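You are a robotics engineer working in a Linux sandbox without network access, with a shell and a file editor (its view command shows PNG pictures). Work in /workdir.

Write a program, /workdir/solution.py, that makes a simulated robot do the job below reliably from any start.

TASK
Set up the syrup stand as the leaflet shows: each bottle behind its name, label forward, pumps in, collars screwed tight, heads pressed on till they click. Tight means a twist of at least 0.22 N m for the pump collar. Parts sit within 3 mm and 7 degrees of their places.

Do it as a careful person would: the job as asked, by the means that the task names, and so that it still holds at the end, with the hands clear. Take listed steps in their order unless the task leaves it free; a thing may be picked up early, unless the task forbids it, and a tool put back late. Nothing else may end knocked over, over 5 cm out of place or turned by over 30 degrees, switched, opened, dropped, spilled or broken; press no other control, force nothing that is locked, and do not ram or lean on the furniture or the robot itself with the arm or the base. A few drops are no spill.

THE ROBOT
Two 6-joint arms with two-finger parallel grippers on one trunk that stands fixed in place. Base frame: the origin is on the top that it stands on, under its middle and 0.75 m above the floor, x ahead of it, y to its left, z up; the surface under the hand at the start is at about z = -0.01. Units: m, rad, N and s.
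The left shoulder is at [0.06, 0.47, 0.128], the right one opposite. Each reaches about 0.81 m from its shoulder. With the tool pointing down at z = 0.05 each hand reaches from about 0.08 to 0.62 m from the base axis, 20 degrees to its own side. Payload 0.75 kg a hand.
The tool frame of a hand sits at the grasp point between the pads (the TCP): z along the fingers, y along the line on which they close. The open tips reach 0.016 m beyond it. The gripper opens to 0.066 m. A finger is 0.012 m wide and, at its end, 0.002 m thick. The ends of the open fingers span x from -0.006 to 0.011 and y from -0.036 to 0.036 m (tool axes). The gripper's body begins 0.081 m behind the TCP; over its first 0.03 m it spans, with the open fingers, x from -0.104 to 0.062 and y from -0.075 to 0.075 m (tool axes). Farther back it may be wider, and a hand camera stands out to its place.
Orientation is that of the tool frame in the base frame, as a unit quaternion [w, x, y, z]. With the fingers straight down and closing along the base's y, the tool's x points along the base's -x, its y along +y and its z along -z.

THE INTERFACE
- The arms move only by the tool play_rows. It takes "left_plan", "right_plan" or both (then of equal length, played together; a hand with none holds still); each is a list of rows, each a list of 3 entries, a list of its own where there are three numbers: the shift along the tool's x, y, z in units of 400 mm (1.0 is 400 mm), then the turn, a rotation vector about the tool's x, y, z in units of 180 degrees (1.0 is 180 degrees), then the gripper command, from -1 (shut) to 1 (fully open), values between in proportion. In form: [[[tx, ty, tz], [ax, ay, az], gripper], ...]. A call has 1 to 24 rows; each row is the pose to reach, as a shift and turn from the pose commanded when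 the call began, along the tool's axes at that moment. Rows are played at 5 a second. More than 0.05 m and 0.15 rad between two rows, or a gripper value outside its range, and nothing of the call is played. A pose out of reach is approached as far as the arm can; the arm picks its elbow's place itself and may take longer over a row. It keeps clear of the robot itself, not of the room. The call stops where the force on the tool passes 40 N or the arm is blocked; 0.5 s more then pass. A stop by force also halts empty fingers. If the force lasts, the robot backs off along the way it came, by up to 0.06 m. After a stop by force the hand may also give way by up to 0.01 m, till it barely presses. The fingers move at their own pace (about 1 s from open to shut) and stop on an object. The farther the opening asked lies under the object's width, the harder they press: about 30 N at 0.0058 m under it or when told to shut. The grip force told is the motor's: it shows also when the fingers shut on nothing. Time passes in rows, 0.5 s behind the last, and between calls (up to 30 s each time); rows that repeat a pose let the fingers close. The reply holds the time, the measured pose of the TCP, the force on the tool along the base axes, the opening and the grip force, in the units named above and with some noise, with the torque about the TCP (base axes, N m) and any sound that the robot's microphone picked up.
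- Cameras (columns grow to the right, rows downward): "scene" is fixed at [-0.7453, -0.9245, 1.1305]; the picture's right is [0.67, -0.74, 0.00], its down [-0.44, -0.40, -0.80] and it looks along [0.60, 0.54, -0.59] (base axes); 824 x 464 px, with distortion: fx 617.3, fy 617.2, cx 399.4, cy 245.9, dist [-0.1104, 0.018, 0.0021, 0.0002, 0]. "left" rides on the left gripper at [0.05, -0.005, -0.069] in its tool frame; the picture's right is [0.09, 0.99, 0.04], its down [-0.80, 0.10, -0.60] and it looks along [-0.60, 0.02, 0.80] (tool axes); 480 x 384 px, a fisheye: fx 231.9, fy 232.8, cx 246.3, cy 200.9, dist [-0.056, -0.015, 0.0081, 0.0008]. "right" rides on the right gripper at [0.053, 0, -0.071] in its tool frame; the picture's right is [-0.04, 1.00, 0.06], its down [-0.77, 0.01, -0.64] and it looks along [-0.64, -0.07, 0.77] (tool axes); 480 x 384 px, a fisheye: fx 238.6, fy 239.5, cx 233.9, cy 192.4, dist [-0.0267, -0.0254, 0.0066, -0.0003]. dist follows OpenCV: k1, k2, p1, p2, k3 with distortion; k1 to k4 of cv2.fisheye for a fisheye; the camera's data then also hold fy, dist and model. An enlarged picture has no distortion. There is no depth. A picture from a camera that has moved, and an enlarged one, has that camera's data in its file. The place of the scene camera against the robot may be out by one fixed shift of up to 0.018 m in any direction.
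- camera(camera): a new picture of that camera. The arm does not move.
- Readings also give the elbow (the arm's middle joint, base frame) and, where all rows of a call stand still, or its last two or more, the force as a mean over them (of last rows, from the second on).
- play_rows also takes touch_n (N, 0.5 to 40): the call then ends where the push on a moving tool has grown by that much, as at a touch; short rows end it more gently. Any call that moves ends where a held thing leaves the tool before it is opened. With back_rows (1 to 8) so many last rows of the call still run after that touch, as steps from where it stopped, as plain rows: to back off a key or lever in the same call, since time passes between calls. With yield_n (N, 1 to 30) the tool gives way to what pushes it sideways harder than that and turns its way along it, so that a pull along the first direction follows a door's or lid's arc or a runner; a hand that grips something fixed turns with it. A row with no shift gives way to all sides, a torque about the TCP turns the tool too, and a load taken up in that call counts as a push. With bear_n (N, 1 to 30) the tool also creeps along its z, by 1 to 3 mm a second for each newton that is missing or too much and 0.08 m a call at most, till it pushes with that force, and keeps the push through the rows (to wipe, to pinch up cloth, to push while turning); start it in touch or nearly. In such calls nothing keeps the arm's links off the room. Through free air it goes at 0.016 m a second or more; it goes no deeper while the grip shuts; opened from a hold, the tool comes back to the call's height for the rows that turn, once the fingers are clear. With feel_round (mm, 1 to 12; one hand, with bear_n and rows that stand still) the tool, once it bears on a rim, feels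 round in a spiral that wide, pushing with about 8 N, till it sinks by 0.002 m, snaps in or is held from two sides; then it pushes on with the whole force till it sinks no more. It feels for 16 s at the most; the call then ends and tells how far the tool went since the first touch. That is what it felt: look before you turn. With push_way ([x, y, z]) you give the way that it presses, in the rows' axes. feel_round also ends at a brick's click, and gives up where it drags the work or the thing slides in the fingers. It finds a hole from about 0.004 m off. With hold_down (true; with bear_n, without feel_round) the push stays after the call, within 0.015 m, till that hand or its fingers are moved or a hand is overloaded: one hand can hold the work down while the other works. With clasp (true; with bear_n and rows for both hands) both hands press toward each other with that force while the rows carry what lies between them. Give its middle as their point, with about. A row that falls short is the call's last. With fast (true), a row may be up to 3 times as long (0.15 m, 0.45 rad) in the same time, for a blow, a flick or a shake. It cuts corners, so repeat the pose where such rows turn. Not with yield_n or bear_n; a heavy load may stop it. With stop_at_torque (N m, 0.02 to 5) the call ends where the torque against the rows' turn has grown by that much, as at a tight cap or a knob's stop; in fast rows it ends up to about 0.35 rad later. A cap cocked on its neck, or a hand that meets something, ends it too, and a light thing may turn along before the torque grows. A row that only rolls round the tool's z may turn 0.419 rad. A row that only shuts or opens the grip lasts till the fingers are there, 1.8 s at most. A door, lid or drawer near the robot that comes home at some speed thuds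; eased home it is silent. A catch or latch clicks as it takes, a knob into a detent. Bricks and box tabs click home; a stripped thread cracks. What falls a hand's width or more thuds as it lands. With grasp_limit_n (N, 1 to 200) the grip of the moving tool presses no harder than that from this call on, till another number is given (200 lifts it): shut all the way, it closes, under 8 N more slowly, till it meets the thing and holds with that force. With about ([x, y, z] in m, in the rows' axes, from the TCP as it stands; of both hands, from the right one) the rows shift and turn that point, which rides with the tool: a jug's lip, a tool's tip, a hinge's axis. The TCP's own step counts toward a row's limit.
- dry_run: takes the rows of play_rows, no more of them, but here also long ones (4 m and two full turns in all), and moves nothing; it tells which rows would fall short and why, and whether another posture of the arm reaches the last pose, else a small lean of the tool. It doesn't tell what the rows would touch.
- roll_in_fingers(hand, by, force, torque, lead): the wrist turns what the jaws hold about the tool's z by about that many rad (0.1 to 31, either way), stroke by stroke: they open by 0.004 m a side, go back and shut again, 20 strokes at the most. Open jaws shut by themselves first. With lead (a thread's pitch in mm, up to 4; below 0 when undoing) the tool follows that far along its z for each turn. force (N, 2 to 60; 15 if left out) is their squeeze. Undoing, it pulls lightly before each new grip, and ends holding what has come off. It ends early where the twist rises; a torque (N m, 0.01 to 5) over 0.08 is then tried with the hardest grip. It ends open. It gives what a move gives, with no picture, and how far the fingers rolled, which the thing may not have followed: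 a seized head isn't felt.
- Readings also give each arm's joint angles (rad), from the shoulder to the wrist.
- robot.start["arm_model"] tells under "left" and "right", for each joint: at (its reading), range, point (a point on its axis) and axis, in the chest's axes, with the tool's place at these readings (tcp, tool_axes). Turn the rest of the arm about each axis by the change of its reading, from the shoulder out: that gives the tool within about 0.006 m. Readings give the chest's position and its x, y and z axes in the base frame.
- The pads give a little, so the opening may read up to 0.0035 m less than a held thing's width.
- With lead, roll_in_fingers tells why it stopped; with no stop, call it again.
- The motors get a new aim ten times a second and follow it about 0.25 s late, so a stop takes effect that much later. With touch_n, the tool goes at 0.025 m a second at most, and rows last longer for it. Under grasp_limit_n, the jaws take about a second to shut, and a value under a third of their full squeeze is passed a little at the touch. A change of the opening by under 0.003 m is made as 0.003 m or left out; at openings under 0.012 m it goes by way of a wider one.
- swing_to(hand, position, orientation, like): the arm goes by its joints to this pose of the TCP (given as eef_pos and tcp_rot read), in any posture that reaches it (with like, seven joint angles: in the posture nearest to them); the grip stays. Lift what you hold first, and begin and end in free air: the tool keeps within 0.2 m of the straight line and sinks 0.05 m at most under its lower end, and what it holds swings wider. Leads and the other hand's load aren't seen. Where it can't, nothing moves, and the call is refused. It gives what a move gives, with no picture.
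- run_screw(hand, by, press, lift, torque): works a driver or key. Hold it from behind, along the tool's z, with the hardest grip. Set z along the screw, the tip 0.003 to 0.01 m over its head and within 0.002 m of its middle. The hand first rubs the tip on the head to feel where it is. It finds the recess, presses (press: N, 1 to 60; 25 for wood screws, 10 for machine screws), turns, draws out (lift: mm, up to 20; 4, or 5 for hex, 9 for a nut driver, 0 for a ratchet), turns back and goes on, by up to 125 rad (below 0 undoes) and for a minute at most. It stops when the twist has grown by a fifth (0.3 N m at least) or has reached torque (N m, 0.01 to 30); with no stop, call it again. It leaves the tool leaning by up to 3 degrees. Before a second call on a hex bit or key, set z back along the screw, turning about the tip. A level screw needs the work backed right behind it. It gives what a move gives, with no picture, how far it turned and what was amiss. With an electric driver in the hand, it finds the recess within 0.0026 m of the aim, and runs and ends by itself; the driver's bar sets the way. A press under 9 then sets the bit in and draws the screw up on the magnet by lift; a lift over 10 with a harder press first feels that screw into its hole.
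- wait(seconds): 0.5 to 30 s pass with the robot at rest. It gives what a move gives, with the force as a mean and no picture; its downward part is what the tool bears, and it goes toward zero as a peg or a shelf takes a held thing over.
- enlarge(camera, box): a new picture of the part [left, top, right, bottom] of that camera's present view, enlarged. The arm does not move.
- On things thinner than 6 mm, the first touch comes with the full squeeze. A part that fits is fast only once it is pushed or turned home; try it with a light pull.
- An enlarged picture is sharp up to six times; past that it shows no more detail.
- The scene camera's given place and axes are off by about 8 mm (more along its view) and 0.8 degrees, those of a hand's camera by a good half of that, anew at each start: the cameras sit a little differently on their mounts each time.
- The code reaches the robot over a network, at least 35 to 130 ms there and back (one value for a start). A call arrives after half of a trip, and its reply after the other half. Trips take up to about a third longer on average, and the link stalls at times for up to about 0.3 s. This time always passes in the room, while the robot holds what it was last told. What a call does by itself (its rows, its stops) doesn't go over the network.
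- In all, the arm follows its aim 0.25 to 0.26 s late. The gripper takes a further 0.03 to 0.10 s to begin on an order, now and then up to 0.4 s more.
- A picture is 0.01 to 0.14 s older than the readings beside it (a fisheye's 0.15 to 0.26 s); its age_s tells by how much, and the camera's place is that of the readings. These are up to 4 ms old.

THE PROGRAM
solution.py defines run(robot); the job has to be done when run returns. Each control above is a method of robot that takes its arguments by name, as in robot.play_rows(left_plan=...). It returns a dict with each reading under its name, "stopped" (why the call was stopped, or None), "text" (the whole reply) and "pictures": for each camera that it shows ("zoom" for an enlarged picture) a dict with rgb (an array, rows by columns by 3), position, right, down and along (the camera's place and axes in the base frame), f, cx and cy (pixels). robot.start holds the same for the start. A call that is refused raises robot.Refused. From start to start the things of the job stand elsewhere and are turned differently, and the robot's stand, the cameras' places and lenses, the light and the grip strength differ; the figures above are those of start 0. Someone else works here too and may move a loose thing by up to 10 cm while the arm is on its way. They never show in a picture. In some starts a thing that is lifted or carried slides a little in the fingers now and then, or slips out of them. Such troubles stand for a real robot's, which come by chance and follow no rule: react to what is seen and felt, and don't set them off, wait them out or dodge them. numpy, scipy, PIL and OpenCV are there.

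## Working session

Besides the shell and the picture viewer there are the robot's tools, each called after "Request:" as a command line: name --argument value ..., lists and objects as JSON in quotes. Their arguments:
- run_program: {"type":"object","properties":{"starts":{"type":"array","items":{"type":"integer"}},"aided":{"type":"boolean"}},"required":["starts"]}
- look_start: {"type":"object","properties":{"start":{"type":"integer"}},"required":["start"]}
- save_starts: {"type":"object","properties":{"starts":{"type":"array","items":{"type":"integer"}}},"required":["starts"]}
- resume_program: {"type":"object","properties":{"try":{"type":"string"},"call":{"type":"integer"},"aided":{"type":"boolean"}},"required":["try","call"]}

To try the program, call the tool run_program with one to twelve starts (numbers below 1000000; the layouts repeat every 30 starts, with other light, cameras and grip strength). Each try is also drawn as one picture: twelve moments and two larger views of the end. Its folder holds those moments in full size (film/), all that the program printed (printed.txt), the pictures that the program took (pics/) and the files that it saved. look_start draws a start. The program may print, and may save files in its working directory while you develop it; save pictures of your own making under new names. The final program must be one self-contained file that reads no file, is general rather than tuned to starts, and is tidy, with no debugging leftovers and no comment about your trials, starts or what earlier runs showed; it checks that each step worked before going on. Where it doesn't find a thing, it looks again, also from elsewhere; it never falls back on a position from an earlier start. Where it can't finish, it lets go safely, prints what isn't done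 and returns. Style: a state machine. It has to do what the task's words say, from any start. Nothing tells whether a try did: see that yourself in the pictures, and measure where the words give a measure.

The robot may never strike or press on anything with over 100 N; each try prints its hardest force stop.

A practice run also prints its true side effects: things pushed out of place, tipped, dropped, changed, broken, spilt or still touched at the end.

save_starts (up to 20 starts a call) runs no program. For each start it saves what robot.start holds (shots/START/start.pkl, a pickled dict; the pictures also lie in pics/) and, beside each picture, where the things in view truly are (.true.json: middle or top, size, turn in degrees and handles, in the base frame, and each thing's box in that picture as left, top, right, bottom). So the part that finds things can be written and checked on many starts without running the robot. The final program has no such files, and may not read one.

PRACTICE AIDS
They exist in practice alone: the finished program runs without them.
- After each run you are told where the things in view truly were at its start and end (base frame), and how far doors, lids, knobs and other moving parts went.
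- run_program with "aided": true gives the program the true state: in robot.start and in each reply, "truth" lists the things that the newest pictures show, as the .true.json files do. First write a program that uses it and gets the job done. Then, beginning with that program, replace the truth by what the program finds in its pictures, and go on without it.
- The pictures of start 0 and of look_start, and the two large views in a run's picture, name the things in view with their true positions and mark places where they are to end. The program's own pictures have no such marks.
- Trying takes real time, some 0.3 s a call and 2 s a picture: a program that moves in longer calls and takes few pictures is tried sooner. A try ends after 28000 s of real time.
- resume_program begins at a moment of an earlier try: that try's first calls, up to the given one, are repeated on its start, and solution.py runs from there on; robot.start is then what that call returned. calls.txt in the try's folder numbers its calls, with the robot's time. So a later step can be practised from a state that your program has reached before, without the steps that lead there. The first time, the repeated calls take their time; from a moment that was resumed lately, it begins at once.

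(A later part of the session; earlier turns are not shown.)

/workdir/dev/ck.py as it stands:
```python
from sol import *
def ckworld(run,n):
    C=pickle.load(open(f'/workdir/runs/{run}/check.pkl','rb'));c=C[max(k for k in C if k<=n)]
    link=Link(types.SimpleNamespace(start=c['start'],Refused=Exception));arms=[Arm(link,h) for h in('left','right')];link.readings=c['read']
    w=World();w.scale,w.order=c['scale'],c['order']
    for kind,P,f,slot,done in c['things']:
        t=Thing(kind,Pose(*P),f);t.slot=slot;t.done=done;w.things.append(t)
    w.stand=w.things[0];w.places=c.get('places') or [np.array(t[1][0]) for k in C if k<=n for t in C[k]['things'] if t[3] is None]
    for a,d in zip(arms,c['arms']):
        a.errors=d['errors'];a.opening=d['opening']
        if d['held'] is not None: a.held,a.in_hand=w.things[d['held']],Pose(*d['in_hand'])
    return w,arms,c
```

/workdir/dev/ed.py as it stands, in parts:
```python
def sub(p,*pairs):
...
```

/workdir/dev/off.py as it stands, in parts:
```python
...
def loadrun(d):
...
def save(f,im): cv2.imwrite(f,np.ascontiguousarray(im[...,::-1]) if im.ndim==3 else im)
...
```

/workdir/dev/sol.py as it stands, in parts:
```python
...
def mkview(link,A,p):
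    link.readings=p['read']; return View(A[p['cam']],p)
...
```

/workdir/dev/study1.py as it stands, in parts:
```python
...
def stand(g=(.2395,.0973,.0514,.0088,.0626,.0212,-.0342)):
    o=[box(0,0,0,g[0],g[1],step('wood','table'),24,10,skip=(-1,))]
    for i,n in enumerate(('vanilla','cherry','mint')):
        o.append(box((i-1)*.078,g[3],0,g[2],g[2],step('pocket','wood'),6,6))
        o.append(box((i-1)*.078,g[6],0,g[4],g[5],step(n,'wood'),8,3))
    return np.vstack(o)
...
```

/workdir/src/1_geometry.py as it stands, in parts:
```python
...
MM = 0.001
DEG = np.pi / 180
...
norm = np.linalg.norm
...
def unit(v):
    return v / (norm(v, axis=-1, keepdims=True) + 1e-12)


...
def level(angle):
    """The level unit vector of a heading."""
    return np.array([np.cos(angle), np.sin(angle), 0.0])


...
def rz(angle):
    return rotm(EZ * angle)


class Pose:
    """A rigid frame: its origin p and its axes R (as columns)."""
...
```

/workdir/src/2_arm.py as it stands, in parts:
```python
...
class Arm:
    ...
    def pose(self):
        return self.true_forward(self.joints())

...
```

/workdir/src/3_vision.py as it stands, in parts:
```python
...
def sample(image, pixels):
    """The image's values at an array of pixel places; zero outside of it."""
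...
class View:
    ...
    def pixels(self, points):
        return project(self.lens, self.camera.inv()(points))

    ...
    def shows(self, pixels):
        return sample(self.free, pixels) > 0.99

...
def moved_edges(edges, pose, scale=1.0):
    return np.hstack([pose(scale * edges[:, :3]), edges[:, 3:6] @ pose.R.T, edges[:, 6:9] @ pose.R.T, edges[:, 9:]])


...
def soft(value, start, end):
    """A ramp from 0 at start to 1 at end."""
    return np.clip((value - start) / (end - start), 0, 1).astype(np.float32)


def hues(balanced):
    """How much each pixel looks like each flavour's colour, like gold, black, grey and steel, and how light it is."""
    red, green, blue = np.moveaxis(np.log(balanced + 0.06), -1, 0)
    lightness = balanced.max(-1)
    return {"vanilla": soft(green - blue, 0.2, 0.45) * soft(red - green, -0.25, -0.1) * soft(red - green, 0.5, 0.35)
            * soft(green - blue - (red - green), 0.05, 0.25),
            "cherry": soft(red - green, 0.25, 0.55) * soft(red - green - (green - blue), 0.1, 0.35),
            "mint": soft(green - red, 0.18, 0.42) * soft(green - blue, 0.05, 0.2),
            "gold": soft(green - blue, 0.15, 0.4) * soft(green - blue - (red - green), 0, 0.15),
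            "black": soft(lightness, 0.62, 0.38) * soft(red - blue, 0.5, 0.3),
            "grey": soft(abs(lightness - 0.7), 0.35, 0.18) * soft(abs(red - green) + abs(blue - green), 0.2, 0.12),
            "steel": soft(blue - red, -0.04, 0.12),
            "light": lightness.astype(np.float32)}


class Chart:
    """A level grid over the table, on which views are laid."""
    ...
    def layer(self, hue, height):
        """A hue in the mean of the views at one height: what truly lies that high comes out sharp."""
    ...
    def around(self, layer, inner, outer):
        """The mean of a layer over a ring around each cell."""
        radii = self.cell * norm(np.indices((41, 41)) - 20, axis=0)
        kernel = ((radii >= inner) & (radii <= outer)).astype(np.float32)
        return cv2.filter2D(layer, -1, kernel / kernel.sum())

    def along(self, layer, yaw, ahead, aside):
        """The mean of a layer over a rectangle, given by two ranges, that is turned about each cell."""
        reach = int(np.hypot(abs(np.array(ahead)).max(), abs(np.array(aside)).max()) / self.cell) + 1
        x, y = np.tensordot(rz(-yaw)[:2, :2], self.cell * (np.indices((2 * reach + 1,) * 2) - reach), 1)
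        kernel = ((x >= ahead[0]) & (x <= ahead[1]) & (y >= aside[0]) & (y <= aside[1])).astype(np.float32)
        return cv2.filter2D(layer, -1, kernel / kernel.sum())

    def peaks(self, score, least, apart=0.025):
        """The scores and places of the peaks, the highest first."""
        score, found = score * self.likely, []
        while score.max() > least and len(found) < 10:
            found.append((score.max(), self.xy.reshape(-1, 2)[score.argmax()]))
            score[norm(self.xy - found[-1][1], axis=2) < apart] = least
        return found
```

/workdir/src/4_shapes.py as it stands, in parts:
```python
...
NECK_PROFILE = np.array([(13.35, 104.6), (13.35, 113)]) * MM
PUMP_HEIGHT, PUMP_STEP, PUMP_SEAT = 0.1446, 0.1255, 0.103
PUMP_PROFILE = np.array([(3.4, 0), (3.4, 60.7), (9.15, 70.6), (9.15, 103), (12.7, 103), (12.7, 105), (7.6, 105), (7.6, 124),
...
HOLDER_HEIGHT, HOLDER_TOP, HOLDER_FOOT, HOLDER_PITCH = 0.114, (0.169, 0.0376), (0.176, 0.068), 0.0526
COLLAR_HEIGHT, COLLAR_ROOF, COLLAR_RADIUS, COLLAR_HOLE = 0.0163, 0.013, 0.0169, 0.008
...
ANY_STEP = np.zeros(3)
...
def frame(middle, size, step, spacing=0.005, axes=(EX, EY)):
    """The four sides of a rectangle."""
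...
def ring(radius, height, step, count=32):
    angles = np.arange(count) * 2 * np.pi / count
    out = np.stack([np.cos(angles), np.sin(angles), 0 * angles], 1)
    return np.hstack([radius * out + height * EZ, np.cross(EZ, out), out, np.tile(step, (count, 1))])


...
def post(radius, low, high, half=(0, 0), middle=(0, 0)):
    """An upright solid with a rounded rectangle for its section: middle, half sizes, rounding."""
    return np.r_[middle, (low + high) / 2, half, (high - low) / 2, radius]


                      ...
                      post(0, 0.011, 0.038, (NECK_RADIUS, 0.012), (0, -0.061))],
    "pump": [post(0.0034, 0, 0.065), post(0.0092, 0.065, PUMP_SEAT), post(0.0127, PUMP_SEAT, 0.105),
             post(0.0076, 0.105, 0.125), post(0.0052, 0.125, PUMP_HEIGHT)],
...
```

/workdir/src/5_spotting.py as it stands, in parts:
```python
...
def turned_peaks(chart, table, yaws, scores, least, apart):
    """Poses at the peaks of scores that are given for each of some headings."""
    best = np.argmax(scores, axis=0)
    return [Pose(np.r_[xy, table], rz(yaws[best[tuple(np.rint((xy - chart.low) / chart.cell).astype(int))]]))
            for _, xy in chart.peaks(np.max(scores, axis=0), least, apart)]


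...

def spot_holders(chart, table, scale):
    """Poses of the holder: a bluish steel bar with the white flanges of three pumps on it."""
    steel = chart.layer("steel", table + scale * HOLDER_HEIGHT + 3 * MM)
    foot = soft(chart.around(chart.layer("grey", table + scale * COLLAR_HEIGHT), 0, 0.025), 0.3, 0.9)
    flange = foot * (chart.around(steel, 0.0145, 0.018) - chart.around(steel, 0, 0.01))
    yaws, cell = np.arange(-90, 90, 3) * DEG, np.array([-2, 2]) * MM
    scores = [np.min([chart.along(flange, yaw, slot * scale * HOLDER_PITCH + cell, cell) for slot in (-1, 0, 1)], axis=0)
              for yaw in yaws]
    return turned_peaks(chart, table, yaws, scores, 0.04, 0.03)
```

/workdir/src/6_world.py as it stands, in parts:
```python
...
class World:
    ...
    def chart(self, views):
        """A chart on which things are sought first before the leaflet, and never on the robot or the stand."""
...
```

```bash
cd /workdir && cat > dev/surv.py <<'EOF'
from sol import *
from ck import ckworld
def surveyviews(run,tour=0):
    L,P=loadrun('/workdir/runs/'+run)
    S=[int(l[1:l.index(']')]) for l in open(f'/workdir/runs/{run}/out.txt') if '] SEARCH' in l]
    a=S[tour]
    w,arms,c=ckworld(run,a);A={x.name:x for x in arms};link=arms[0].link
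    V=[]
    for p in P:
        if p['n']<=a: continue
        if p['zoom']: break
        V.append(mkview(link,A,p))
    T={}
    for l in L[:a+150]:
        for t in l[2].get('truth') or []:
            T.setdefault((t['name'],tuple(np.round(t['centre'],2))),t)
    return w,arms,V,list(T.values())
EOF
cat > tmp/s1.py <<'EOF'
import sys; sys.path.insert(0,'dev')
from surv import *
run=sys.argv[1]
ims=[]
for tour in (0,1):
    w,arms,V,T=surveyviews(run,tour)
    ch=w.chart(V);h=w.table+w.scale*HOLDER_HEIGHT+3*MM
    pts=np.dstack([ch.xy,np.full(ch.xy.shape[:2],h)]);tot=wt=.002
    for v,c in ch.views:
        px=v.pixels(pts);k=(v.shows(px)*unit(v.camera.p-pts)[...,2]**4)[...,None];tot=tot+k*sample(c,px);wt=wt+k
    im=np.clip(tot/wt*170,0,255).astype(np.uint8)
    ims.append(cv2.resize(im[::-1,::-1],None,fx=1.6,fy=1.6))
    print([v.camera.p.round(2).tolist() for v in V])
save('tmp/a.png',np.vstack(ims))
print([(t['name'],t['centre']) for t in T if 'holder' in t['name'] or 'pump' in t['name']])
EOF
python3 tmp/s1.py 035_start65
```

```text
[[0.08, 0.29, 0.34], [0.08, 0.12, 0.34], [0.19, 0.11, 0.34], [0.28, 0.15, 0.34], [0.39, 0.21, 0.34], [0.3, 0.2, 0.34], [0.18, 0.24, 0.34], [0.19, 0.37, 0.34], [0.31, 0.35, 0.34], [0.39, 0.35, 0.34], [0.08, -0.3, 0.34], [0.1, -0.13, 0.34], [0.19, -0.11, 0.34], [0.28, -0.16, 0.34], [0.31, -0.18, 0.34], [0.3, -0.21, 0.34], [0.18, -0.24, 0.34], [0.19, -0.37, 0.34], [0.26, -0.37, 0.34], [0.27, -0.29, 0.34], [0.21, -0.47, 0.34], [0.18, -0.47, 0.34]]
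[[0.11, 0.33, 0.34], [0.13, 0.16, 0.34], [0.24, 0.1, 0.34], [0.34, 0.14, 0.34], [0.38, 0.27, 0.34], [0.34, 0.24, 0.34], [0.22, 0.27, 0.34], [0.22, 0.4, 0.34], [0.35, 0.38, 0.34], [0.38, 0.39, 0.34], [0.11, -0.26, 0.34], [0.13, -0.09, 0.34], [0.22, 0.1, 0.34], [0.31, 0.13, 0.34], [0.29, -0.15, 0.34], [0.31, -0.2, 0.34], [0.22, -0.2, 0.34], [0.22, -0.34, 0.34], [0.26, -0.37, 0.34], [0.24, -0.25, 0.34], [0.27, -0.31, 0.34], [0.22, -0.45, 0.34]]
[('syrup pump', [0.027, -0.296, 0.079]), ('syrup pump', [0.076, -0.312, 0.079]), ('syrup pump', [0.124, -0.329, 0.079]), ('pump collar', [0.242, 0.064, 0.005]), ('pump head', [0.132, -0.072, 0.007]), ('pump collar', [0.194, 0.012, 0.005]), ('pump head', [0.168, -0.13, 0.007]), ('pump collar', [0.156, -0.021, 0.005]), ('pump head', [0.103, -0.104, 0.007]), ('pump holder', [0.076, -0.312, 0.053])]
```

View /workdir/tmp/a.png

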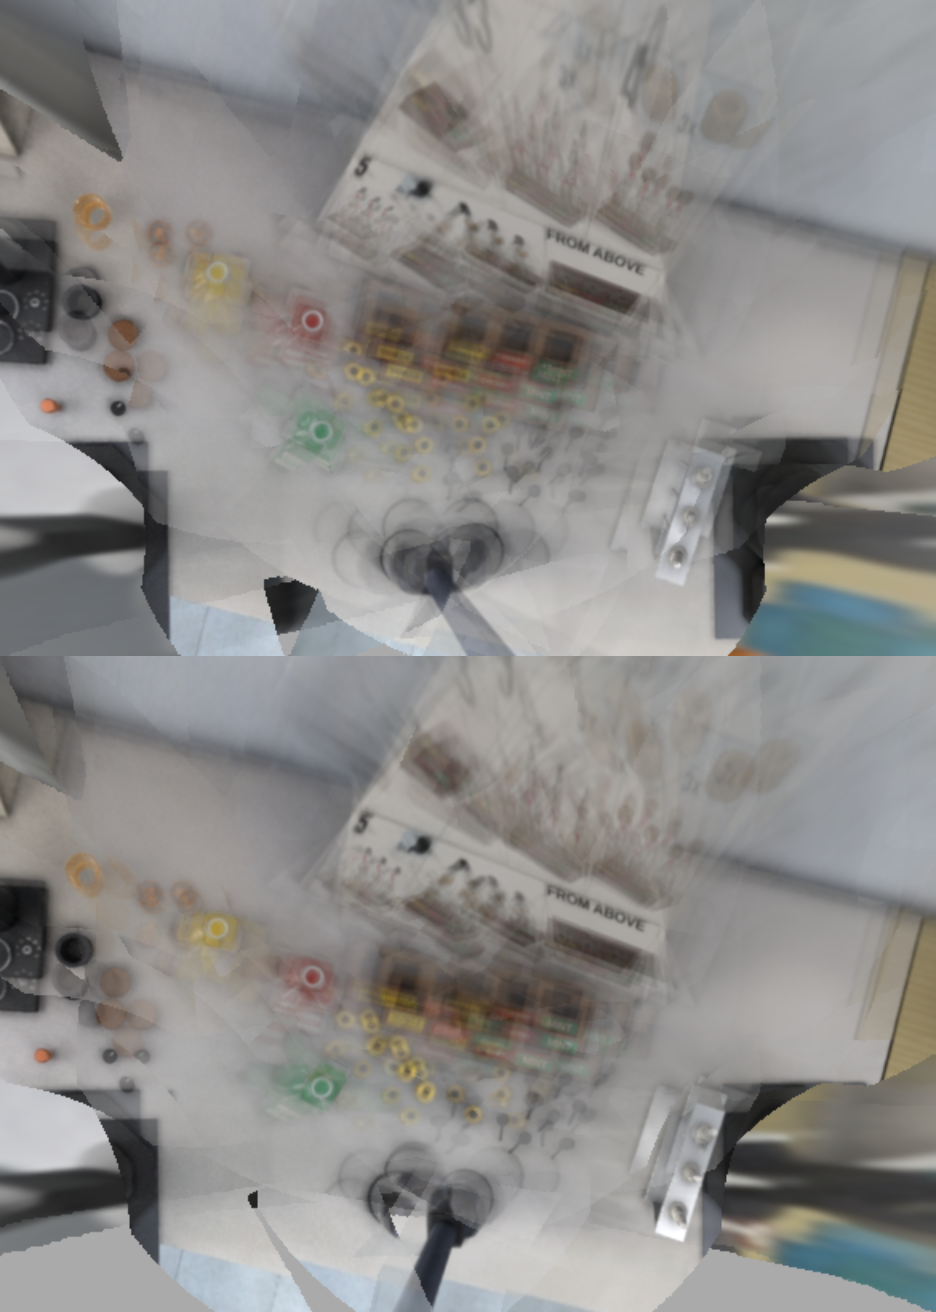

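```bash
cd /workdir && cat > tmp/s2.py <<'EOF'
import sys,os; sys.path.insert(0,'dev')
from surv import *
from multiprocessing import Pool
def one(a):
    run,tour=a
    try: w,arms,V,T=surveyviews(run,tour)
    except Exception as e: return None
    if len(V)<15: return None
    ch=w.chart(V);out=dict(run=run,tour=tour,table=w.table,scale=w.scale,likely=ch.likely,T=T,ims={},stand=(w.stand.pose.p,w.stand.pose.R))
    for name,h in (('top',HOLDER_HEIGHT+3*MM),('plate',HOLDER_HEIGHT),('low',COLLAR_HEIGHT),('foot',.004),('step',HOLDER_HEIGHT+.022),('tip',HOLDER_HEIGHT+.04)):
        pts=np.dstack([ch.xy,np.full(ch.xy.shape[:2],w.table+w.scale*h)]);tot=wt=.002
        for v,c in ch.views:
            px=v.pixels(pts);k=(v.shows(px)*unit(v.camera.p-pts)[...,2]**4)[...,None];tot=tot+k*sample(c,px);wt=wt+k
        out['ims'][name]=(tot/wt).astype(np.float32)
    return out
R=[(r,0) for r in sorted(os.listdir('runs')) if r[:3] in('028','031','032','033','034','035')]+[('035_start65',1)]
with Pool(4) as p: D=[d for d in p.map(one,R) if d]
pickle.dump(D,open('tmp/charts.pkl','wb'));print(len(D),len(R))
EOF
time python3 tmp/s2.py; nproc
cat > tmp/s3.py <<'EOF'
import sys,os; sys.path.insert(0,'dev')
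from sol import *
D=pickle.load(open('tmp/charts.pkl','rb'))
tiles=[]
for d in D:
    H=[t for t in d['T'] if t['name']=='pump holder'][0];P=[t for t in d['T'] if t['name']=='syrup pump'][:3]
    c=np.array(H['centre'][:2]);a=max((np.subtract(p['centre'],q['centre'])[:2] for p in P for q in P),key=norm);a=unit(a);b=a[::-1]*[-1,1]
    u=np.arange(-.11,.11,.0015);v=np.arange(-.05,.05,.0015)
    X=c+u[:,None,None]*a+v[None,:,None]*b;ij=((X-[-.1,-.62])/.002).astype(np.float32)
    im=np.clip(cv2.remap(d['ims'][sys.argv[1]],ij[...,1],ij[...,0],cv2.INTER_CUBIC)*170,0,255).astype(np.uint8)
    cv2.putText(im,d['run'][9:],(0,10),0,.4,(255,0,0));tiles.append(im)
while len(tiles)%14: tiles.append(tiles[0]*0)
save('tmp/a.png',cv2.resize(np.vstack([np.hstack(tiles[i:i+14]) for i in range(0,len(tiles),14)]),None,fx=1.6,fy=1.6))
EOF
python3 tmp/s3.py top
```

```text
50 51
2
real	1m39.087s
user	3m0.921s
sys	0m8.395s
```

View /workdir/tmp/a.png

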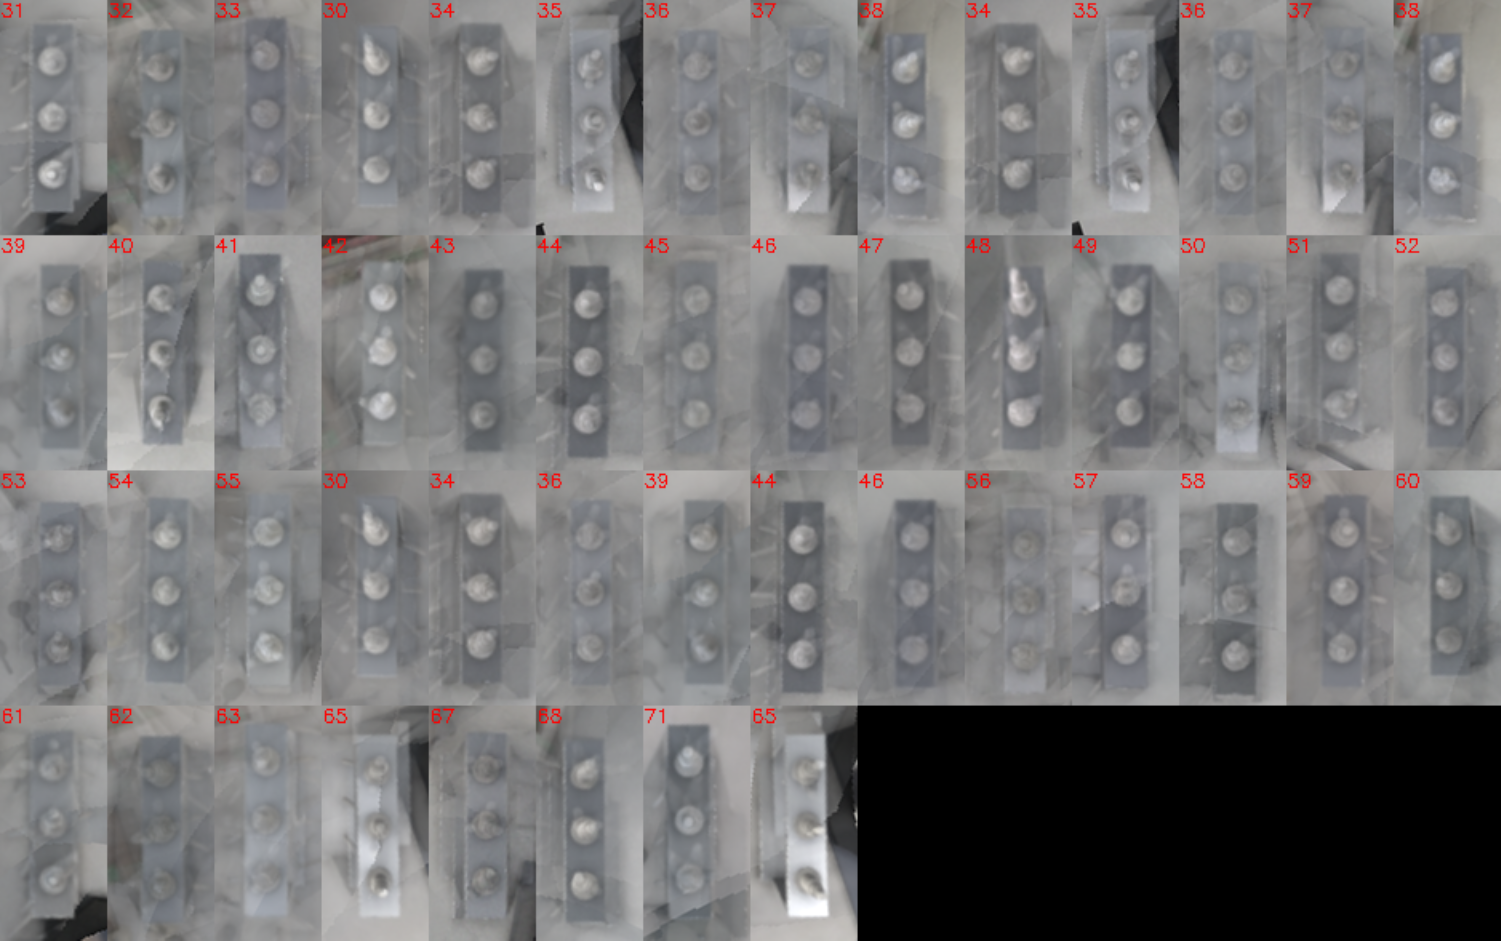

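```bash
cd /workdir && cat > tmp/s4.py <<'EOF'
import sys,os,time; sys.path.insert(0,'dev')
from sol import *
from multiprocessing import Pool
D=pickle.load(open('tmp/charts.pkl','rb'))
def mk(d):
    ch=Chart([]);ch.likely=d['likely'];tb,k=d['table'],d['scale']
    for n,h in(('top',tb+k*HOLDER_HEIGHT+3*MM),('low',tb+k*COLLAR_HEIGHT)):
        ch.layers[h]=hues(d['ims'][n]);r,g,b=np.moveaxis(np.log(d['ims'][n]+.06),-1,0);ch.layers[h]['blue']=np.clip(b-r,-.15,.2)/.16
    return ch,tb,k
def old(ch,tb,k,gate=True):
    steel = ch.layer("steel", tb + k * HOLDER_HEIGHT + 3 * MM)
    foot = soft(ch.around(ch.layer("grey", tb + k * COLLAR_HEIGHT), 0, 0.025), 0.3, 0.9) if gate else 1
    flange = foot * (ch.around(steel, 0.0145, 0.018) - ch.around(steel, 0, 0.01))
    yaws, cell = np.arange(-90, 90, 3) * DEG, np.array([-2, 2]) * MM
    return np.max([np.min([ch.along(flange, yaw, slot * k * HOLDER_PITCH + cell, cell) for slot in (-1, 0, 1)], axis=0) for yaw in yaws],axis=0)
def new(ch,tb,k,hue='steel',side=0):
    steel = ch.layer(hue, tb + k * HOLDER_HEIGHT + 3 * MM)
    yaws, cell = np.arange(-90, 90, 3) * DEG, np.array([-8, 8]) * MM;S=[]
    for yaw in yaws:
        row=np.array([ch.along(steel,yaw,x*k*HOLDER_PITCH+cell,cell) for x in(-1.43,-1,-.5,0,.5,1,1.43)])
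        steps=np.concatenate([row[0:-1:2]-row[1::2],row[2::2]-row[1::2]])
        if side: steps=np.concatenate([steps,[row[::2].mean(0)-np.min([ch.along(steel,yaw,(-.08,.08),y+cell/2) for y in(-.026,.026)],axis=0)]])
        S.append(steps.min(0))
    return np.max(S,axis=0)
M=dict(old=old,new=new,newb=lambda *a:new(*a,'blue'),side=lambda *a:new(*a,'blue',1))
def one(i):
    d=D[i];ch,tb,k=mk(d);H=np.array([t for t in d['T'] if t['name']=='pump holder'][0]['centre'][:2]);r=norm(ch.xy-H,axis=2);o=[]
    for n,f in M.items():
        s=f(ch,tb,k)*ch.likely;o+=[s[r<.02].max(),s[r>.03].max()]
    return o
with Pool(2) as p: O=np.array(p.map(one,range(len(D))))
for d,o in zip(D,O): print(d['run'],o)
print((O[:,::2]/O[:,1::2]).min(0),np.median(O[:,::2]/O[:,1::2],axis=0),O[:,::2].min(0))
EOF
time python3 tmp/s4.py
```

```text
028_start31 [0.24 0.13 0.33 0.11 0.33 0.43 0.31 0.37]
028_start32 [0.35 0.24 0.4  0.18 0.4  0.45 0.4  0.35]
028_start33 [0.29 0.12 0.35 0.14 0.35 0.53 0.35 0.41]
031_start30 [0.33 0.14 0.42 0.14 0.42 0.46 0.4  0.46]
031_start34 [0.27 0.11 0.37 0.2  0.37 0.56 0.26 0.39]
031_start35 [0.1  0.1  0.12 0.11 0.12 0.45 0.12 0.45]
031_start36 [0.28 0.12 0.35 0.27 0.35 0.48 0.3  0.39]
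031_start37 [0.2  0.08 0.18 0.25 0.18 0.47 0.16 0.43]
031_start38 [0.11 0.2  0.08 0.22 0.08 0.37 0.08 0.32]
032_start34 [0.27 0.15 0.36 0.21 0.36 0.6  0.25 0.4 ]
032_start35 [0.1  0.1  0.13 0.12 0.13 0.45 0.12 0.45]
032_start36 [0.28 0.12 0.35 0.28 0.35 0.57 0.3  0.42]
032_start37 [0.2  0.1  0.19 0.23 0.19 0.49 0.16 0.42]
032_start38 [0.14 0.21 0.12 0.21 0.12 0.39 0.12 0.33]
032_start39 [0.17 0.1  0.22 0.21 0.22 0.64 0.16 0.47]
032_start40 [0.29 0.14 0.38 0.17 0.38 0.56 0.38 0.48]
032_start41 [0.2  0.11 0.26 0.18 0.26 0.45 0.26 0.39]
032_start42 [0.11 0.09 0.17 0.27 0.17 0.44 0.17 0.39]
032_start43 [0.27 0.11 0.41 0.17 0.41 0.5  0.39 0.43]
033_start44 [0.29 0.12 0.38 0.19 0.38 0.66 0.38 0.46]
033_start45 [0.23 0.14 0.33 0.14 0.33 0.47 0.33 0.47]
033_start46 [0.27 0.13 0.38 0.18 0.38 0.6  0.38 0.43]
033_start47 [0.22 0.09 0.26 0.18 0.26 0.52 0.21 0.43]
033_start48 [0.32 0.12 0.37 0.13 0.37 0.46 0.31 0.43]
033_start49 [0.36 0.12 0.47 0.14 0.47 0.34 0.33 0.34]
033_start50 [0.23 0.1  0.28 0.17 0.28 0.62 0.27 0.59]
033_start51 [0.13 0.09 0.2  0.13 0.2  0.41 0.2  0.35]
033_start52 [0.28 0.13 0.37 0.14 0.37 0.42 0.37 0.32]
033_start53 [0.28 0.11 0.33 0.21 0.33 0.45 0.32 0.43]
033_start54 [0.33 0.13 0.41 0.3  0.41 0.61 0.37 0.44]
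033_start55 [0.17 0.12 0.16 0.22 0.16 0.57 0.16 0.43]
034_start30 [0.33 0.14 0.43 0.13 0.43 0.49 0.39 0.48]
034_start34 [0.28 0.15 0.36 0.21 0.36 0.58 0.25 0.4 ]
034_start36 [0.27 0.12 0.35 0.26 0.35 0.54 0.3  0.38]
034_start39 [0.16 0.1  0.22 0.21 0.22 0.65 0.17 0.5 ]
034_start44 [0.28 0.12 0.37 0.21 0.37 0.61 0.37 0.42]
034_start46 [0.28 0.14 0.39 0.18 0.39 0.54 0.39 0.4 ]
035_start56 [0.28 0.11 0.36 0.21 0.36 0.38 0.23 0.35]
035_start57 [0.32 0.11 0.38 0.2  0.38 0.53 0.28 0.47]
035_start58 [0.21 0.09 0.3  0.24 0.3  0.5  0.28 0.31]
035_start59 [0.32 0.15 0.38 0.14 0.38 0.36 0.38 0.34]
035_start60 [0.33 0.12 0.41 0.18 0.41 0.41 0.39 0.39]
035_start61 [0.09 0.09 0.14 0.11 0.14 0.34 0.14 0.27]
035_start62 [0.29 0.21 0.39 0.2  0.39 0.38 0.39 0.37]
035_start63 [0.27 0.13 0.29 0.21 0.29 0.5  0.29 0.42]
035_start65 [0.03 0.07 0.35 0.13 0.36 0.49 0.25 0.48]
035_start67 [0.34 0.15 0.36 0.25 0.36 0.55 0.35 0.36]
035_start68 [0.44 0.11 0.59 0.25 0.59 0.37 0.39 0.29]
035_start71 [0.14 0.1  0.16 0.19 0.16 0.45 0.16 0.36]
035_start65 [0.04 0.13 0.4  0.2  0.43 0.54 0.19 0.41]
[0.32 0.38 0.22 0.25] [2.13 1.69 0.65 0.71] [0.03 0.08 0.08 0.08]
real	5m58.049s
user	10m26.744s
sys	0m6.212s
```

```bash
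cd /workdir && cat > tmp/s5.py <<'EOF'
import sys,os,time; sys.path.insert(0,'dev')
from sol import *
from multiprocessing import Pool
cv2.setNumThreads(1)
D=pickle.load(open('tmp/charts.pkl','rb'));D=[d for i,d in enumerate(D) if (d['run'][4:],d['tour']) not in [(e['run'][4:],e['tour']) for e in D[:i]]]
def sh(a,v): return cv2.warpAffine(a,np.array([[1,0,-v[1]/.002],[0,1,-v[0]/.002]]),a.shape[::-1])
def grain(im,t,cw):
    L=np.log(im+.06);m=L.mean(-1,keepdims=True);L=m+cw*(L-m)
    gx,gy=np.gradient(cv2.GaussianBlur(L,(0,0),.6),axis=(0,1));z=((gx+1j*gy)**2).mean(-1)
    return z/(abs(z)+t*t)
def one(i):
    d=D[i];ch=Chart([]);ch.likely=d['likely'];tb,k=d['table'],d['scale'];H=np.array([t for t in d['T'] if t['name']=='pump holder'][0]['centre'][:2]);r=norm(ch.xy-H,axis=2);o=[]
    im=d['ims']['top'];steel=hues(im)['steel']
    fl=ch.around(steel, 0.0145, 0.018) - ch.around(steel, 0, 0.01)
    for t,cw in((.01,1),(.01,3),(.02,3)):
        z=grain(im,t,cw);off=np.tensordot([1,1j],np.indices((21,21))-10,1)*.002;K=np.exp(-((abs(off)-.0127*k)/.0015)**2);K=K/K.sum()*np.exp(-2j*np.angle(off))
        disc=(cv2.filter2D(z.real,-1,K.real)-cv2.filter2D(z.imag,-1,K.imag)).astype(np.float32)
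        yaws=np.arange(-90,90,3)*DEG
        for f in (disc,np.maximum(disc,0)*np.maximum(fl+.05,0),):
            f=cv2.dilate(f,np.ones((3,3)))
            s=np.max([np.min([sh(f,level(y)[:2]*x*k*HOLDER_PITCH) for x in(-1,0,1)],axis=0) for y in yaws],axis=0)*ch.likely
            o+=[s[r<.02].max(),s[r>.03].max()]
    return o
with Pool(2) as p: O=np.array(p.map(one,range(len(D))))
for d,o in zip(D,O): print(d['run'],(o*1000).astype(int))
print((O[:,::2]/O[:,1::2]).min(0),np.median(O[:,::2]/O[:,1::2],axis=0),O[:,::2].min(0))
EOF
time python3 tmp/s5.py
```

```text
028_start31 [873 482 274  52 874 641 274  71 854 524 268  59]
028_start32 [382 447 138 106 444 597 185 135 404 483 168 106]
028_start33 [633 636 287  89 726 745 301  85 634 652 278  79]
031_start30 [685 595 332  87 709 704 342 105 663 517 322  91]
031_start34 [745 546 256 124 758 762 260 154 717 552 246 122]
031_start35 [335 571  61  60 439 795  69 106 373 677  56  94]
031_start36 [520 564 204  74 634 642 249 105 546 538 214  69]
031_start37 [330 630  67 109 430 675 145 153 315 546 106 121]
031_start38 [738 562 124  76 740 595 125  95 722 489 119  62]
032_start39 [559 663 148  74 626 833 161  72 553 756 146  64]
032_start40 [526 504 196  65 603 658 235  85 540 558 210  70]
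032_start41 [622 516 163  49 645 547 169  86 591 483 155  54]
032_start42 [785 538 139  86 789 763 139 131 762 690 136 119]
032_start43 [896 618 295  75 903 735 298  93 856 660 281  82]
033_start44 [874 598 310  83 877 656 311  93 856 562 303  79]
033_start45 [850 469 242  68 873 495 244  82 800 467 225  70]
033_start46 [836 598 273  71 841 722 275 107 800 609 261  93]
033_start47 [834 664 236 124 843 822 239 177 812 692 230 150]
033_start48 [608 452 233  83 620 679 238 118 597 560 229  98]
033_start49 [878 499 380  64 884 551 382  61 856 423 373  57]
033_start50 [297 813  74 173 446 924 100 185 348 891  78 181]
033_start51 [478 645  88  67 507 652  94  87 463 614  84  60]
033_start52 [700 549 243  64 734 626 255  68 693 519 241  51]
033_start53 [434 500 154  68 523 621 192  95 455 548 158  84]
033_start54 [700 560 285  80 739 635 297 124 700 536 283  88]
033_start55 [675 494 124  95 699 588 137 132 650 529 125  96]
035_start56 [379 669 113 103 589 674 213 125 458 501 158  99]
035_start57 [645 572 266  96 716 686 295 133 656 516 270 104]
035_start58 [532 525 138  82 575 676 156 113 522 535 142  85]
035_start59 [857 562 338  55 879 703 343  60 843 574 328  55]
035_start60 [712 571 309 115 761 646 331 131 720 454 308  94]
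035_start61 [677 473  66  54 700 589  66  87 626 444  62  54]
035_start62 [354 502 103  98 522 665 169 141 397 529 123 107]
035_start63 [466 592 124  56 554 734 162  57 415 643 125  54]
035_start65 [450 592 144  69 602 781 258 138 470 665 193 116]
035_start67 [432 580 103  98 507 664 171 128 435 607 146  99]
035_start68 [770 490 392  77 792 564 403 122 758 439 385  77]
035_start71 [663 579 134  78 686 735 139 122 613 675 124 102]
035_start65 [456 608 160 124 519 824 204 149 430 759 167 114]
[0.37 0.43 0.48 0.54 0.39 0.44] [1.15 2.19 0.99 2.   1.1  2.27] [0.3  0.06 0.43 0.07 0.32 0.06]
real	0m26.055s
user	0m45.178s
sys	0m4.275s
```

```bash
cd /workdir && cat > tmp/s6.py <<'EOF'
import sys,os,time; sys.path.insert(0,'dev')
from sol import *
from multiprocessing import Pool
cv2.setNumThreads(1)
D=pickle.load(open('tmp/charts.pkl','rb'));D=[d for i,d in enumerate(D) if (d['run'][4:],d['tour']) not in [(e['run'][4:],e['tour']) for e in D[:i]]]
def sh(a,v): return cv2.warpAffine(a,np.array([[1,0,-v[1]/.002],[0,1,-v[0]/.002]]),a.shape[::-1])
def grain(im,t,cw):
    L=np.log(im+.06);m=L.mean(-1,keepdims=True);L=m+cw*(L-m)
    gx,gy=np.gradient(L,axis=(0,1));z=((gx+1j*gy)**2).mean(-1)
    return z/(abs(z)+t*t)
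def one(i):
    d=D[i];ch=Chart([]);ch.likely=d['likely'];tb,k=d['table'],d['scale'];H=np.array([t for t in d['T'] if t['name']=='pump holder'][0]['centre'][:2]);r=norm(ch.xy-H,axis=2);o=[]
    im=d['ims']['top'];steel=hues(im)['steel'];st=ch.around(steel,0,.009)
    z=grain(im,.01,2);off=np.tensordot([1,1j],np.indices((21,21))-10,1)*.002;K=np.exp(-((abs(off)-.0127*k)/.0015)**2);K=K/K.sum()*np.exp(-2j*np.angle(off))
    disc=cv2.dilate((cv2.filter2D(z.real,-1,K.real)-cv2.filter2D(z.imag,-1,K.imag)).astype(np.float32),np.ones((3,3)))
    yaws=np.arange(-90,90,2)*DEG;best=np.zeros((6,)+r.shape)
    for y in yaws:
        a=level(y)[:2]*k*HOLDER_PITCH;b=level(y+np.pi/2)[:2]*k*HOLDER_TOP[1]/2
        dd=np.array([sh(disc,a*x) for x in(-1,0,1)]);dm=np.maximum(dd.min(0),0);da=np.maximum(dd.mean(0),0)
        row=np.array([sh(st,a*x) for x in(-1.43,-1,-.5,0,.5,1,1.43)]);steps=np.concatenate([row[0:-1:2]-row[1::2],row[2::2]-row[1::2]])
        cm=np.clip(steps.min(0),0,.25);ca=np.maximum(np.minimum(steps,.2).mean(0),0)
        e=cv2.dilate(ch.along((-(z*np.exp(-2j*y)).real).astype(np.float32),y,(-.012,.012),(-.0012,.0012)),np.ones((2,2)))
        sd=np.maximum(np.min([np.mean([sh(e,a*x+s*b) for x in(-1.4,-.95,-.5,0,.5,.95,1.4)],axis=0) for s in(-1,1)],axis=0),0)
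        best=np.maximum(best,[dm*cm,da*ca,dm*sd,dm*cm*sd,da*ca*sd,dm*ca*sd])
    for s in best*ch.likely: o+=[s[r<.02].max(),s[r>.065].max()]
    return o+list(ch.xy.reshape(-1,2)[(s*(r>.065)).argmax()])
with Pool(2) as p: O=np.array(p.map(one,range(len(D))))
for d,o in zip(D,O): print(d['run'][9:],(o*1000).astype(int))
O=O[:,:-2];print((O[:,::2]/O[:,1::2]).min(0),np.median(O[:,::2]/O[:,1::2],axis=0),O[:,::2].min(0))
EOF
time python3 tmp/s6.py
```

```text
31 [212  22 176  81 550 262 137   5 114  24 110  20 184 104]
32 [ 102   63   99   93  278  233   69    5   66   19   55   15  176 -105]
33 [ 170   21  161   60  516  295  129    4  122   25  103   19  394 -327]
30 [171  43 157 102 489 211 122  10 113  24  97  21 272 190]
34 [176 126 150 145 503 258 125  21 104  28 100  22 202  36]
35 [ 48  41  72  97 325 268  28  12  48  33  45  26 160  20]
36 [146  69 130 103 319 266  79  17  71  29  63  21 262 192]
37 [ 55 139 102 141 230 229  31  27  72  30  43  23 210 134]
38 [ 48  35 129  87 529 226  31   9  92  21  90  19  92 356]
39 [ 80  48 121  86 408 378  41   8  80  30  71  22 258  56]
40 [144  58 130 103 316 290  79   8  71  20  63  17 174 110]
41 [ 155   43  152   80  457  179  111    5  112   16   91   13  196 -435]
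42 [ 112   34  147  103  509  257   56   12   87   36   78   31  244 -165]
43 [221  93 179 122 549 250 137  19 110  33 109  32 298 230]
44 [212  59 177 107 678 217 169  14 143  56 135  17 396 350]
45 [208  32 173  64 391 273  97  10  81  21  78  18 244 428]
46 [205  48 175  80 708 323 177  11 151  23 141  20 280  50]
47 [ 205  131  175  147  682  308  170   30  145   34  136   32  212 -199]
48 [ 141   59  149   94  390  264   94    9  102   19   76   12  284 -217]
49 [214  38 174  76 415 230 103  12  84  25  83  17 286 160]
50 [ 92  89 103 155 305 375  72  32  83  66  61  56 134 156]
51 [ 93  52 153  99 333 254  56   5  97  30  64  22 268   2]
52 [180  38 158  72 609 227 152   5 133  20 121  11  78 356]
53 [118  60  98 117 298 202  74  19  61  38  59  28 224 -73]
54 [173  60 149  92 492 280 123  16 106  31  98  24 412 392]
55 [ 74 106 129 121 484 277  34  17  87  26  86  20 144 158]
56 [129  81 115  92 301 254  75  12  67  24  60  19 222 124]
57 [ 165  110  160  122  491  195  122   24  116   37   98   25  196 -183]
58 [ 140   87  149  111  388  251   97   24  101   30   77   27  232 -149]
59 [212  47 177  75 629 252 157  16 130  28 125  20 304 362]
60 [181  62 158 111 477 192 119  12 102  21  95  15 272 188]
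61 [ 63  35 113  67 369 210  26   9  55  20  53  16 210 138]
62 [105 102 103 123 269 221  67  12  68  18  53  14 222 160]
63 [ 118   20  115   59  288  273   70    3   77   22   57   18  170 -457]
65 [120  54 125  95 357 293  89  22  97  41  71  32 184  82]
67 [114 136  99 133 294 239  73  22  69  34  58  26 240 -69]
68 [ 185   60  162   89  634  210  158    9  140   32  126   17  304 -419]
71 [  98   78  136  116  520  242   54   14   81   22   66   21  216 -159]
65 [110  82 115 133 358 231  89  27  93  49  71  36 198  94]
[0.4  0.67 0.81 1.15 1.25 1.08] [2.1  1.42 1.75 5.83 3.37 3.81] [0.05 0.07 0.23 0.03 0.05 0.04]
real	1m5.016s
user	2m3.628s
sys	0m1.658s
```

```bash
cd /workdir && cat dev/ed.py && python3 - <<'EOF'
import sys; sys.path.insert(0,'dev')
from ed import sub
sub('src/3_vision.py',
(('def hues(balanced):','    red, green, blue ='),'''def grain(balanced):
    """The edges of a picture as complex numbers: near 1 in size where there is one, at twice the angle across it."""
    logs = np.log(balanced + 0.06)
    down, right = np.gradient(2 * logs - logs.mean(-1, keepdims=True), axis=(0, 1))
    squares = ((down + 1j * right) ** 2).mean(-1)
    return squares / (abs(squares) + 1e-4)


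def hues(balanced):
    """How much each pixel looks like each flavour's colour, like gold, black and steel; its lightness and grain."""
'''),
('''            "grey": soft(abs(lightness - 0.7), 0.35, 0.18) * soft(abs(red - green) + abs(blue - green), 0.2, 0.12),
''',''),
('''"light": lightness.astype(np.float32)}''','''"light": lightness.astype(np.float32),
            "grain": grain(balanced)}'''),
('''    def peaks(self, score''','''    def beside(self, layer, offset):
        """The value of a layer at an offset from each cell."""
        return cv2.warpAffine(layer, np.c_[np.eye(2), -offset[1::-1] / self.cell], layer.shape[::-1])

    def traced(self, layer, edges):
        """How well a layer of grain runs along some edge samples that are laid about each cell."""
        cells = np.rint(edges[:, :2] / self.cell).astype(int)
        kernel = np.zeros(2 * abs(cells).max(0) + 1, complex)
        np.add.at(kernel, tuple((cells + abs(cells).max(0)).T), (edges[:, 6] + 1j * edges[:, 7]) ** 2 / len(edges))
        match = sum(cv2.filter2D(part(layer), -1, part(kernel)) for part in (np.real, np.imag))
        return cv2.dilate(np.maximum(match, 0), np.ones((3, 3)))

    def peaks(self, score'''))
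s=open('src/5_spotting.py').read()
a=s.index('def spot_holders')
s=s[:a]+'''def spot_holders(chart, table, scale):
    """Poses of the holder: a bar of bluish steel with the round, warmer flanges of three pumps on it."""
    steel, edges = (chart.layer(hue, table + scale * HOLDER_HEIGHT + 3 * MM) for hue in ("steel", "grain"))
    steel, flange = chart.around(steel, 0, 0.009), chart.traced(edges, ring(scale * FLANGE_RADIUS, 0, ANY_STEP, 48))
    yaws, scores, bar = np.arange(-90, 90, 2) * DEG, [], frame(np.zeros(3), HOLDER_TOP, ANY_STEP, 0.002)
    for yaw in yaws:
        places = np.outer([-1.43, -1, -0.5, 0, 0.5, 1, 1.43], scale * HOLDER_PITCH * level(yaw))
        row = np.array([chart.beside(steel, place) for place in places])
        warmer = np.minimum(np.vstack([row[:-1:2] - row[1::2], row[2::2] - row[1::2]]), 0.2).mean(0)
        flanges = np.mean([chart.beside(flange, place) for place in places[1::2]], axis=0)
        sides = [chart.traced(edges, moved_edges(bar[side * bar[:, 1] > 0], Pose(R=rz(yaw)), scale)) for side in (-1, 1)]
        scores.append((warmer * flanges * np.minimum(*sides)).astype(np.float32))
    return turned_peaks(chart, table, yaws, scores, 0.01, 0.03)


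'''
open('src/5_spotting.py','w').write(s)
sub('src/4_shapes.py',('PUMP_HEIGHT, PUMP_STEP, PUMP_SEAT = 0.1446, 0.1255, 0.103','PUMP_HEIGHT, PUMP_STEP, PUMP_SEAT, FLANGE_RADIUS = 0.1446, 0.1255, 0.103, 0.0127'),('post(0.0127, PUMP_SEAT','post(FLANGE_RADIUS, PUMP_SEAT'))
EOF
sed -n 175,210p src/3_vision.py
cat > tmp/s7.py <<'EOF'
import sys,os,time; sys.path.insert(0,'dev')
from sol import *
from multiprocessing import Pool
cv2.setNumThreads(1)
D=pickle.load(open('tmp/charts.pkl','rb'));D=[d for i,d in enumerate(D) if (d['run'][4:],d['tour']) not in [(e['run'][4:],e['tour']) for e in D[:i]]]
pk=Chart.peaks
def p2(self,*a):
    r=pk(self,*a);self.last=r;return r
Chart.peaks=p2
def one(i):
    d=D[i];ch=Chart([]);ch.likely=d['likely'];tb,k=d['table'],d['scale'];H=np.array([t for t in d['T'] if t['name']=='pump holder'][0]['centre'][:2])
    ch.layers[tb+k*HOLDER_HEIGHT+3*MM]=hues(d['ims']['top'].astype(float));t=time.time()
    ps=spot_holders(ch,tb,k);P=np.array([t['centre'][:2] for t in d['T'] if t['name']=='syrup pump'])
    return d['run'][9:]+f' {time.time()-t:.1f}s '+' '.join(f"{s*1e3:.0f}:{max(norm(P-p([x*k*HOLDER_PITCH,0,0])[:2],axis=1).min() for x in(-1,0,1))*1e3:.0f}" for (s,_),p in zip(ch.last,ps[:4]))
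with Pool(2) as p: print('\n'.join(p.map(one,range(len(D)))))
EOF
python3 tmp/s7.py
```

```text
def sub(p,*pairs):
    p='/workdir/'+p;s=open(p).read()
    for a,b in pairs:
        if isinstance(a,tuple):
            i=s.index(a[0]);j=s.index(a[1],i) if a[1] else len(s);s=s[:i]+b+s[j:]
        else:
            assert s.count(a)==1,(p,a,s.count(a));s=s.replace(a,b)
    open(p,'w').write(s)
    def misses(self, view, points, at, normal, pixels):
        points = self.pose(points)
        here = view.pixels(points)
        slope = np.stack([((view.pixels(points + 1e-5 * axis) - here) * normal).sum(1) / 1e-5 for axis in np.eye(3)], 1)
        J = np.hstack([slope, np.cross(points - self.pose.p, slope)])
        return ((at - here) * normal).sum(1), J, np.full(len(points), pixels / 4)


def soft(value, start, end):
    """A ramp from 0 at start to 1 at end."""
    return np.clip((value - start) / (end - start), 0, 1).astype(np.float32)


def grain(balanced):
    """The edges of a picture as complex numbers: near 1 in size where there is one, at twice the angle across it."""
    logs = np.log(balanced + 0.06)
    down, right = np.gradient(2 * logs - logs.mean(-1, keepdims=True), axis=(0, 1))
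    squares = ((down + 1j * right) ** 2).mean(-1)
    return squares / (abs(squares) + 1e-4)


def hues(balanced):
    """How much each pixel looks like each flavour's colour, like gold, black and steel; its lightness and grain."""
    red, green, blue = np.moveaxis(np.log(balanced + 0.06), -1, 0)
    lightness = balanced.max(-1)
    return {"vanilla": soft(green - blue, 0.2, 0.45) * soft(red - green, -0.25, -0.1) * soft(red - green, 0.5, 0.35)
            * soft(green - blue - (red - green), 0.05, 0.25),
            "cherry": soft(red - green, 0.25, 0.55) * soft(red - green - (green - blue), 0.1, 0.35),
            "mint": soft(green - red, 0.18, 0.42) * soft(green - blue, 0.05, 0.2),
            "gold": soft(green - blue, 0.15, 0.4) * soft(green - blue - (red - green), 0, 0.15),
            "black": soft(lightness, 0.62, 0.38) * soft(red - blue, 0.5, 0.3),
            "steel": soft(blue - red, -0.04, 0.12),
            "light": lightness.astype(np.float32),
            "grain": grain(balanced)}


31 4.7s 105:3 44:52 26:56 19:826
32 4.6s 62:3 47:51 21:49 19:105
33 4.7s 128:4 56:49 55:58 14:722
30 5.1s 113:4 54:53 49:46 19:377
34 4.8s 99:3 43:52 40:52 30:512
35 4.8s 60:5 27:342 25:389 24:49
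36 4.7s 75:4 31:56 28:48 23:505
37 5.0s 77:5 38:54 32:474 28:746
38 5.1s 94:9 55:43 27:58 21:387
39 4.9s 75:10 31:57 29:46 26:568
40 4.9s 75:2 32:53 26:52 17:447
41 4.5s 99:7 47:51 44:58 18:209
42 4.5s 92:8 43:50 32:281 31:54
43 4.8s 120:7 48:59 43:44 33:471
44 4.4s 143:10 63:43 58:62 30:484
45 4.6s 81:3 43:57 38:47 27:752
46 4.7s 153:7 57:58 54:46 25:674
47 4.6s 147:2 61:51 51:54 24:276
48 4.7s 91:7 61:47 40:58 25:894
49 4.5s 94:7 44:47 26:50 20:742
50 4.6s 83:5 48:511 33:450 32:48
51 5.0s 92:5 49:60 27:49 26:415
52 5.0s 150:5 56:54 47:46 21:757
53 5.0s 59:8 36:355 34:56 28:47
54 4.9s 104:9 42:56 41:53 30:154
55 4.4s 89:2 45:52 36:56 22:485
56 4.8s 73:15 40:39 25:64 24:485
57 4.8s 114:5 40:51 37:57 28:359
58 4.9s 106:13 41:46 30:368 29:63
59 4.8s 127:5 58:57 44:51 24:535
60 4.9s 111:3 55:49 54:51 21:588
61 5.1s 60:2 27:54 21:525 16:554
62 5.0s 72:6 32:57 25:45 24:738
63 4.8s 86:7 38:47 32:61 15:233
65 4.9s 103:2 44:48 34:47 33:459
67 4.9s 78:3 39:53 30:49 22:270
68 5.0s 139:9 59:44 55:57 25:804
71 4.9s 94:10 46:61 39:49 27:387
65 5.0s 91:2 43:49 42:52 41:432
```

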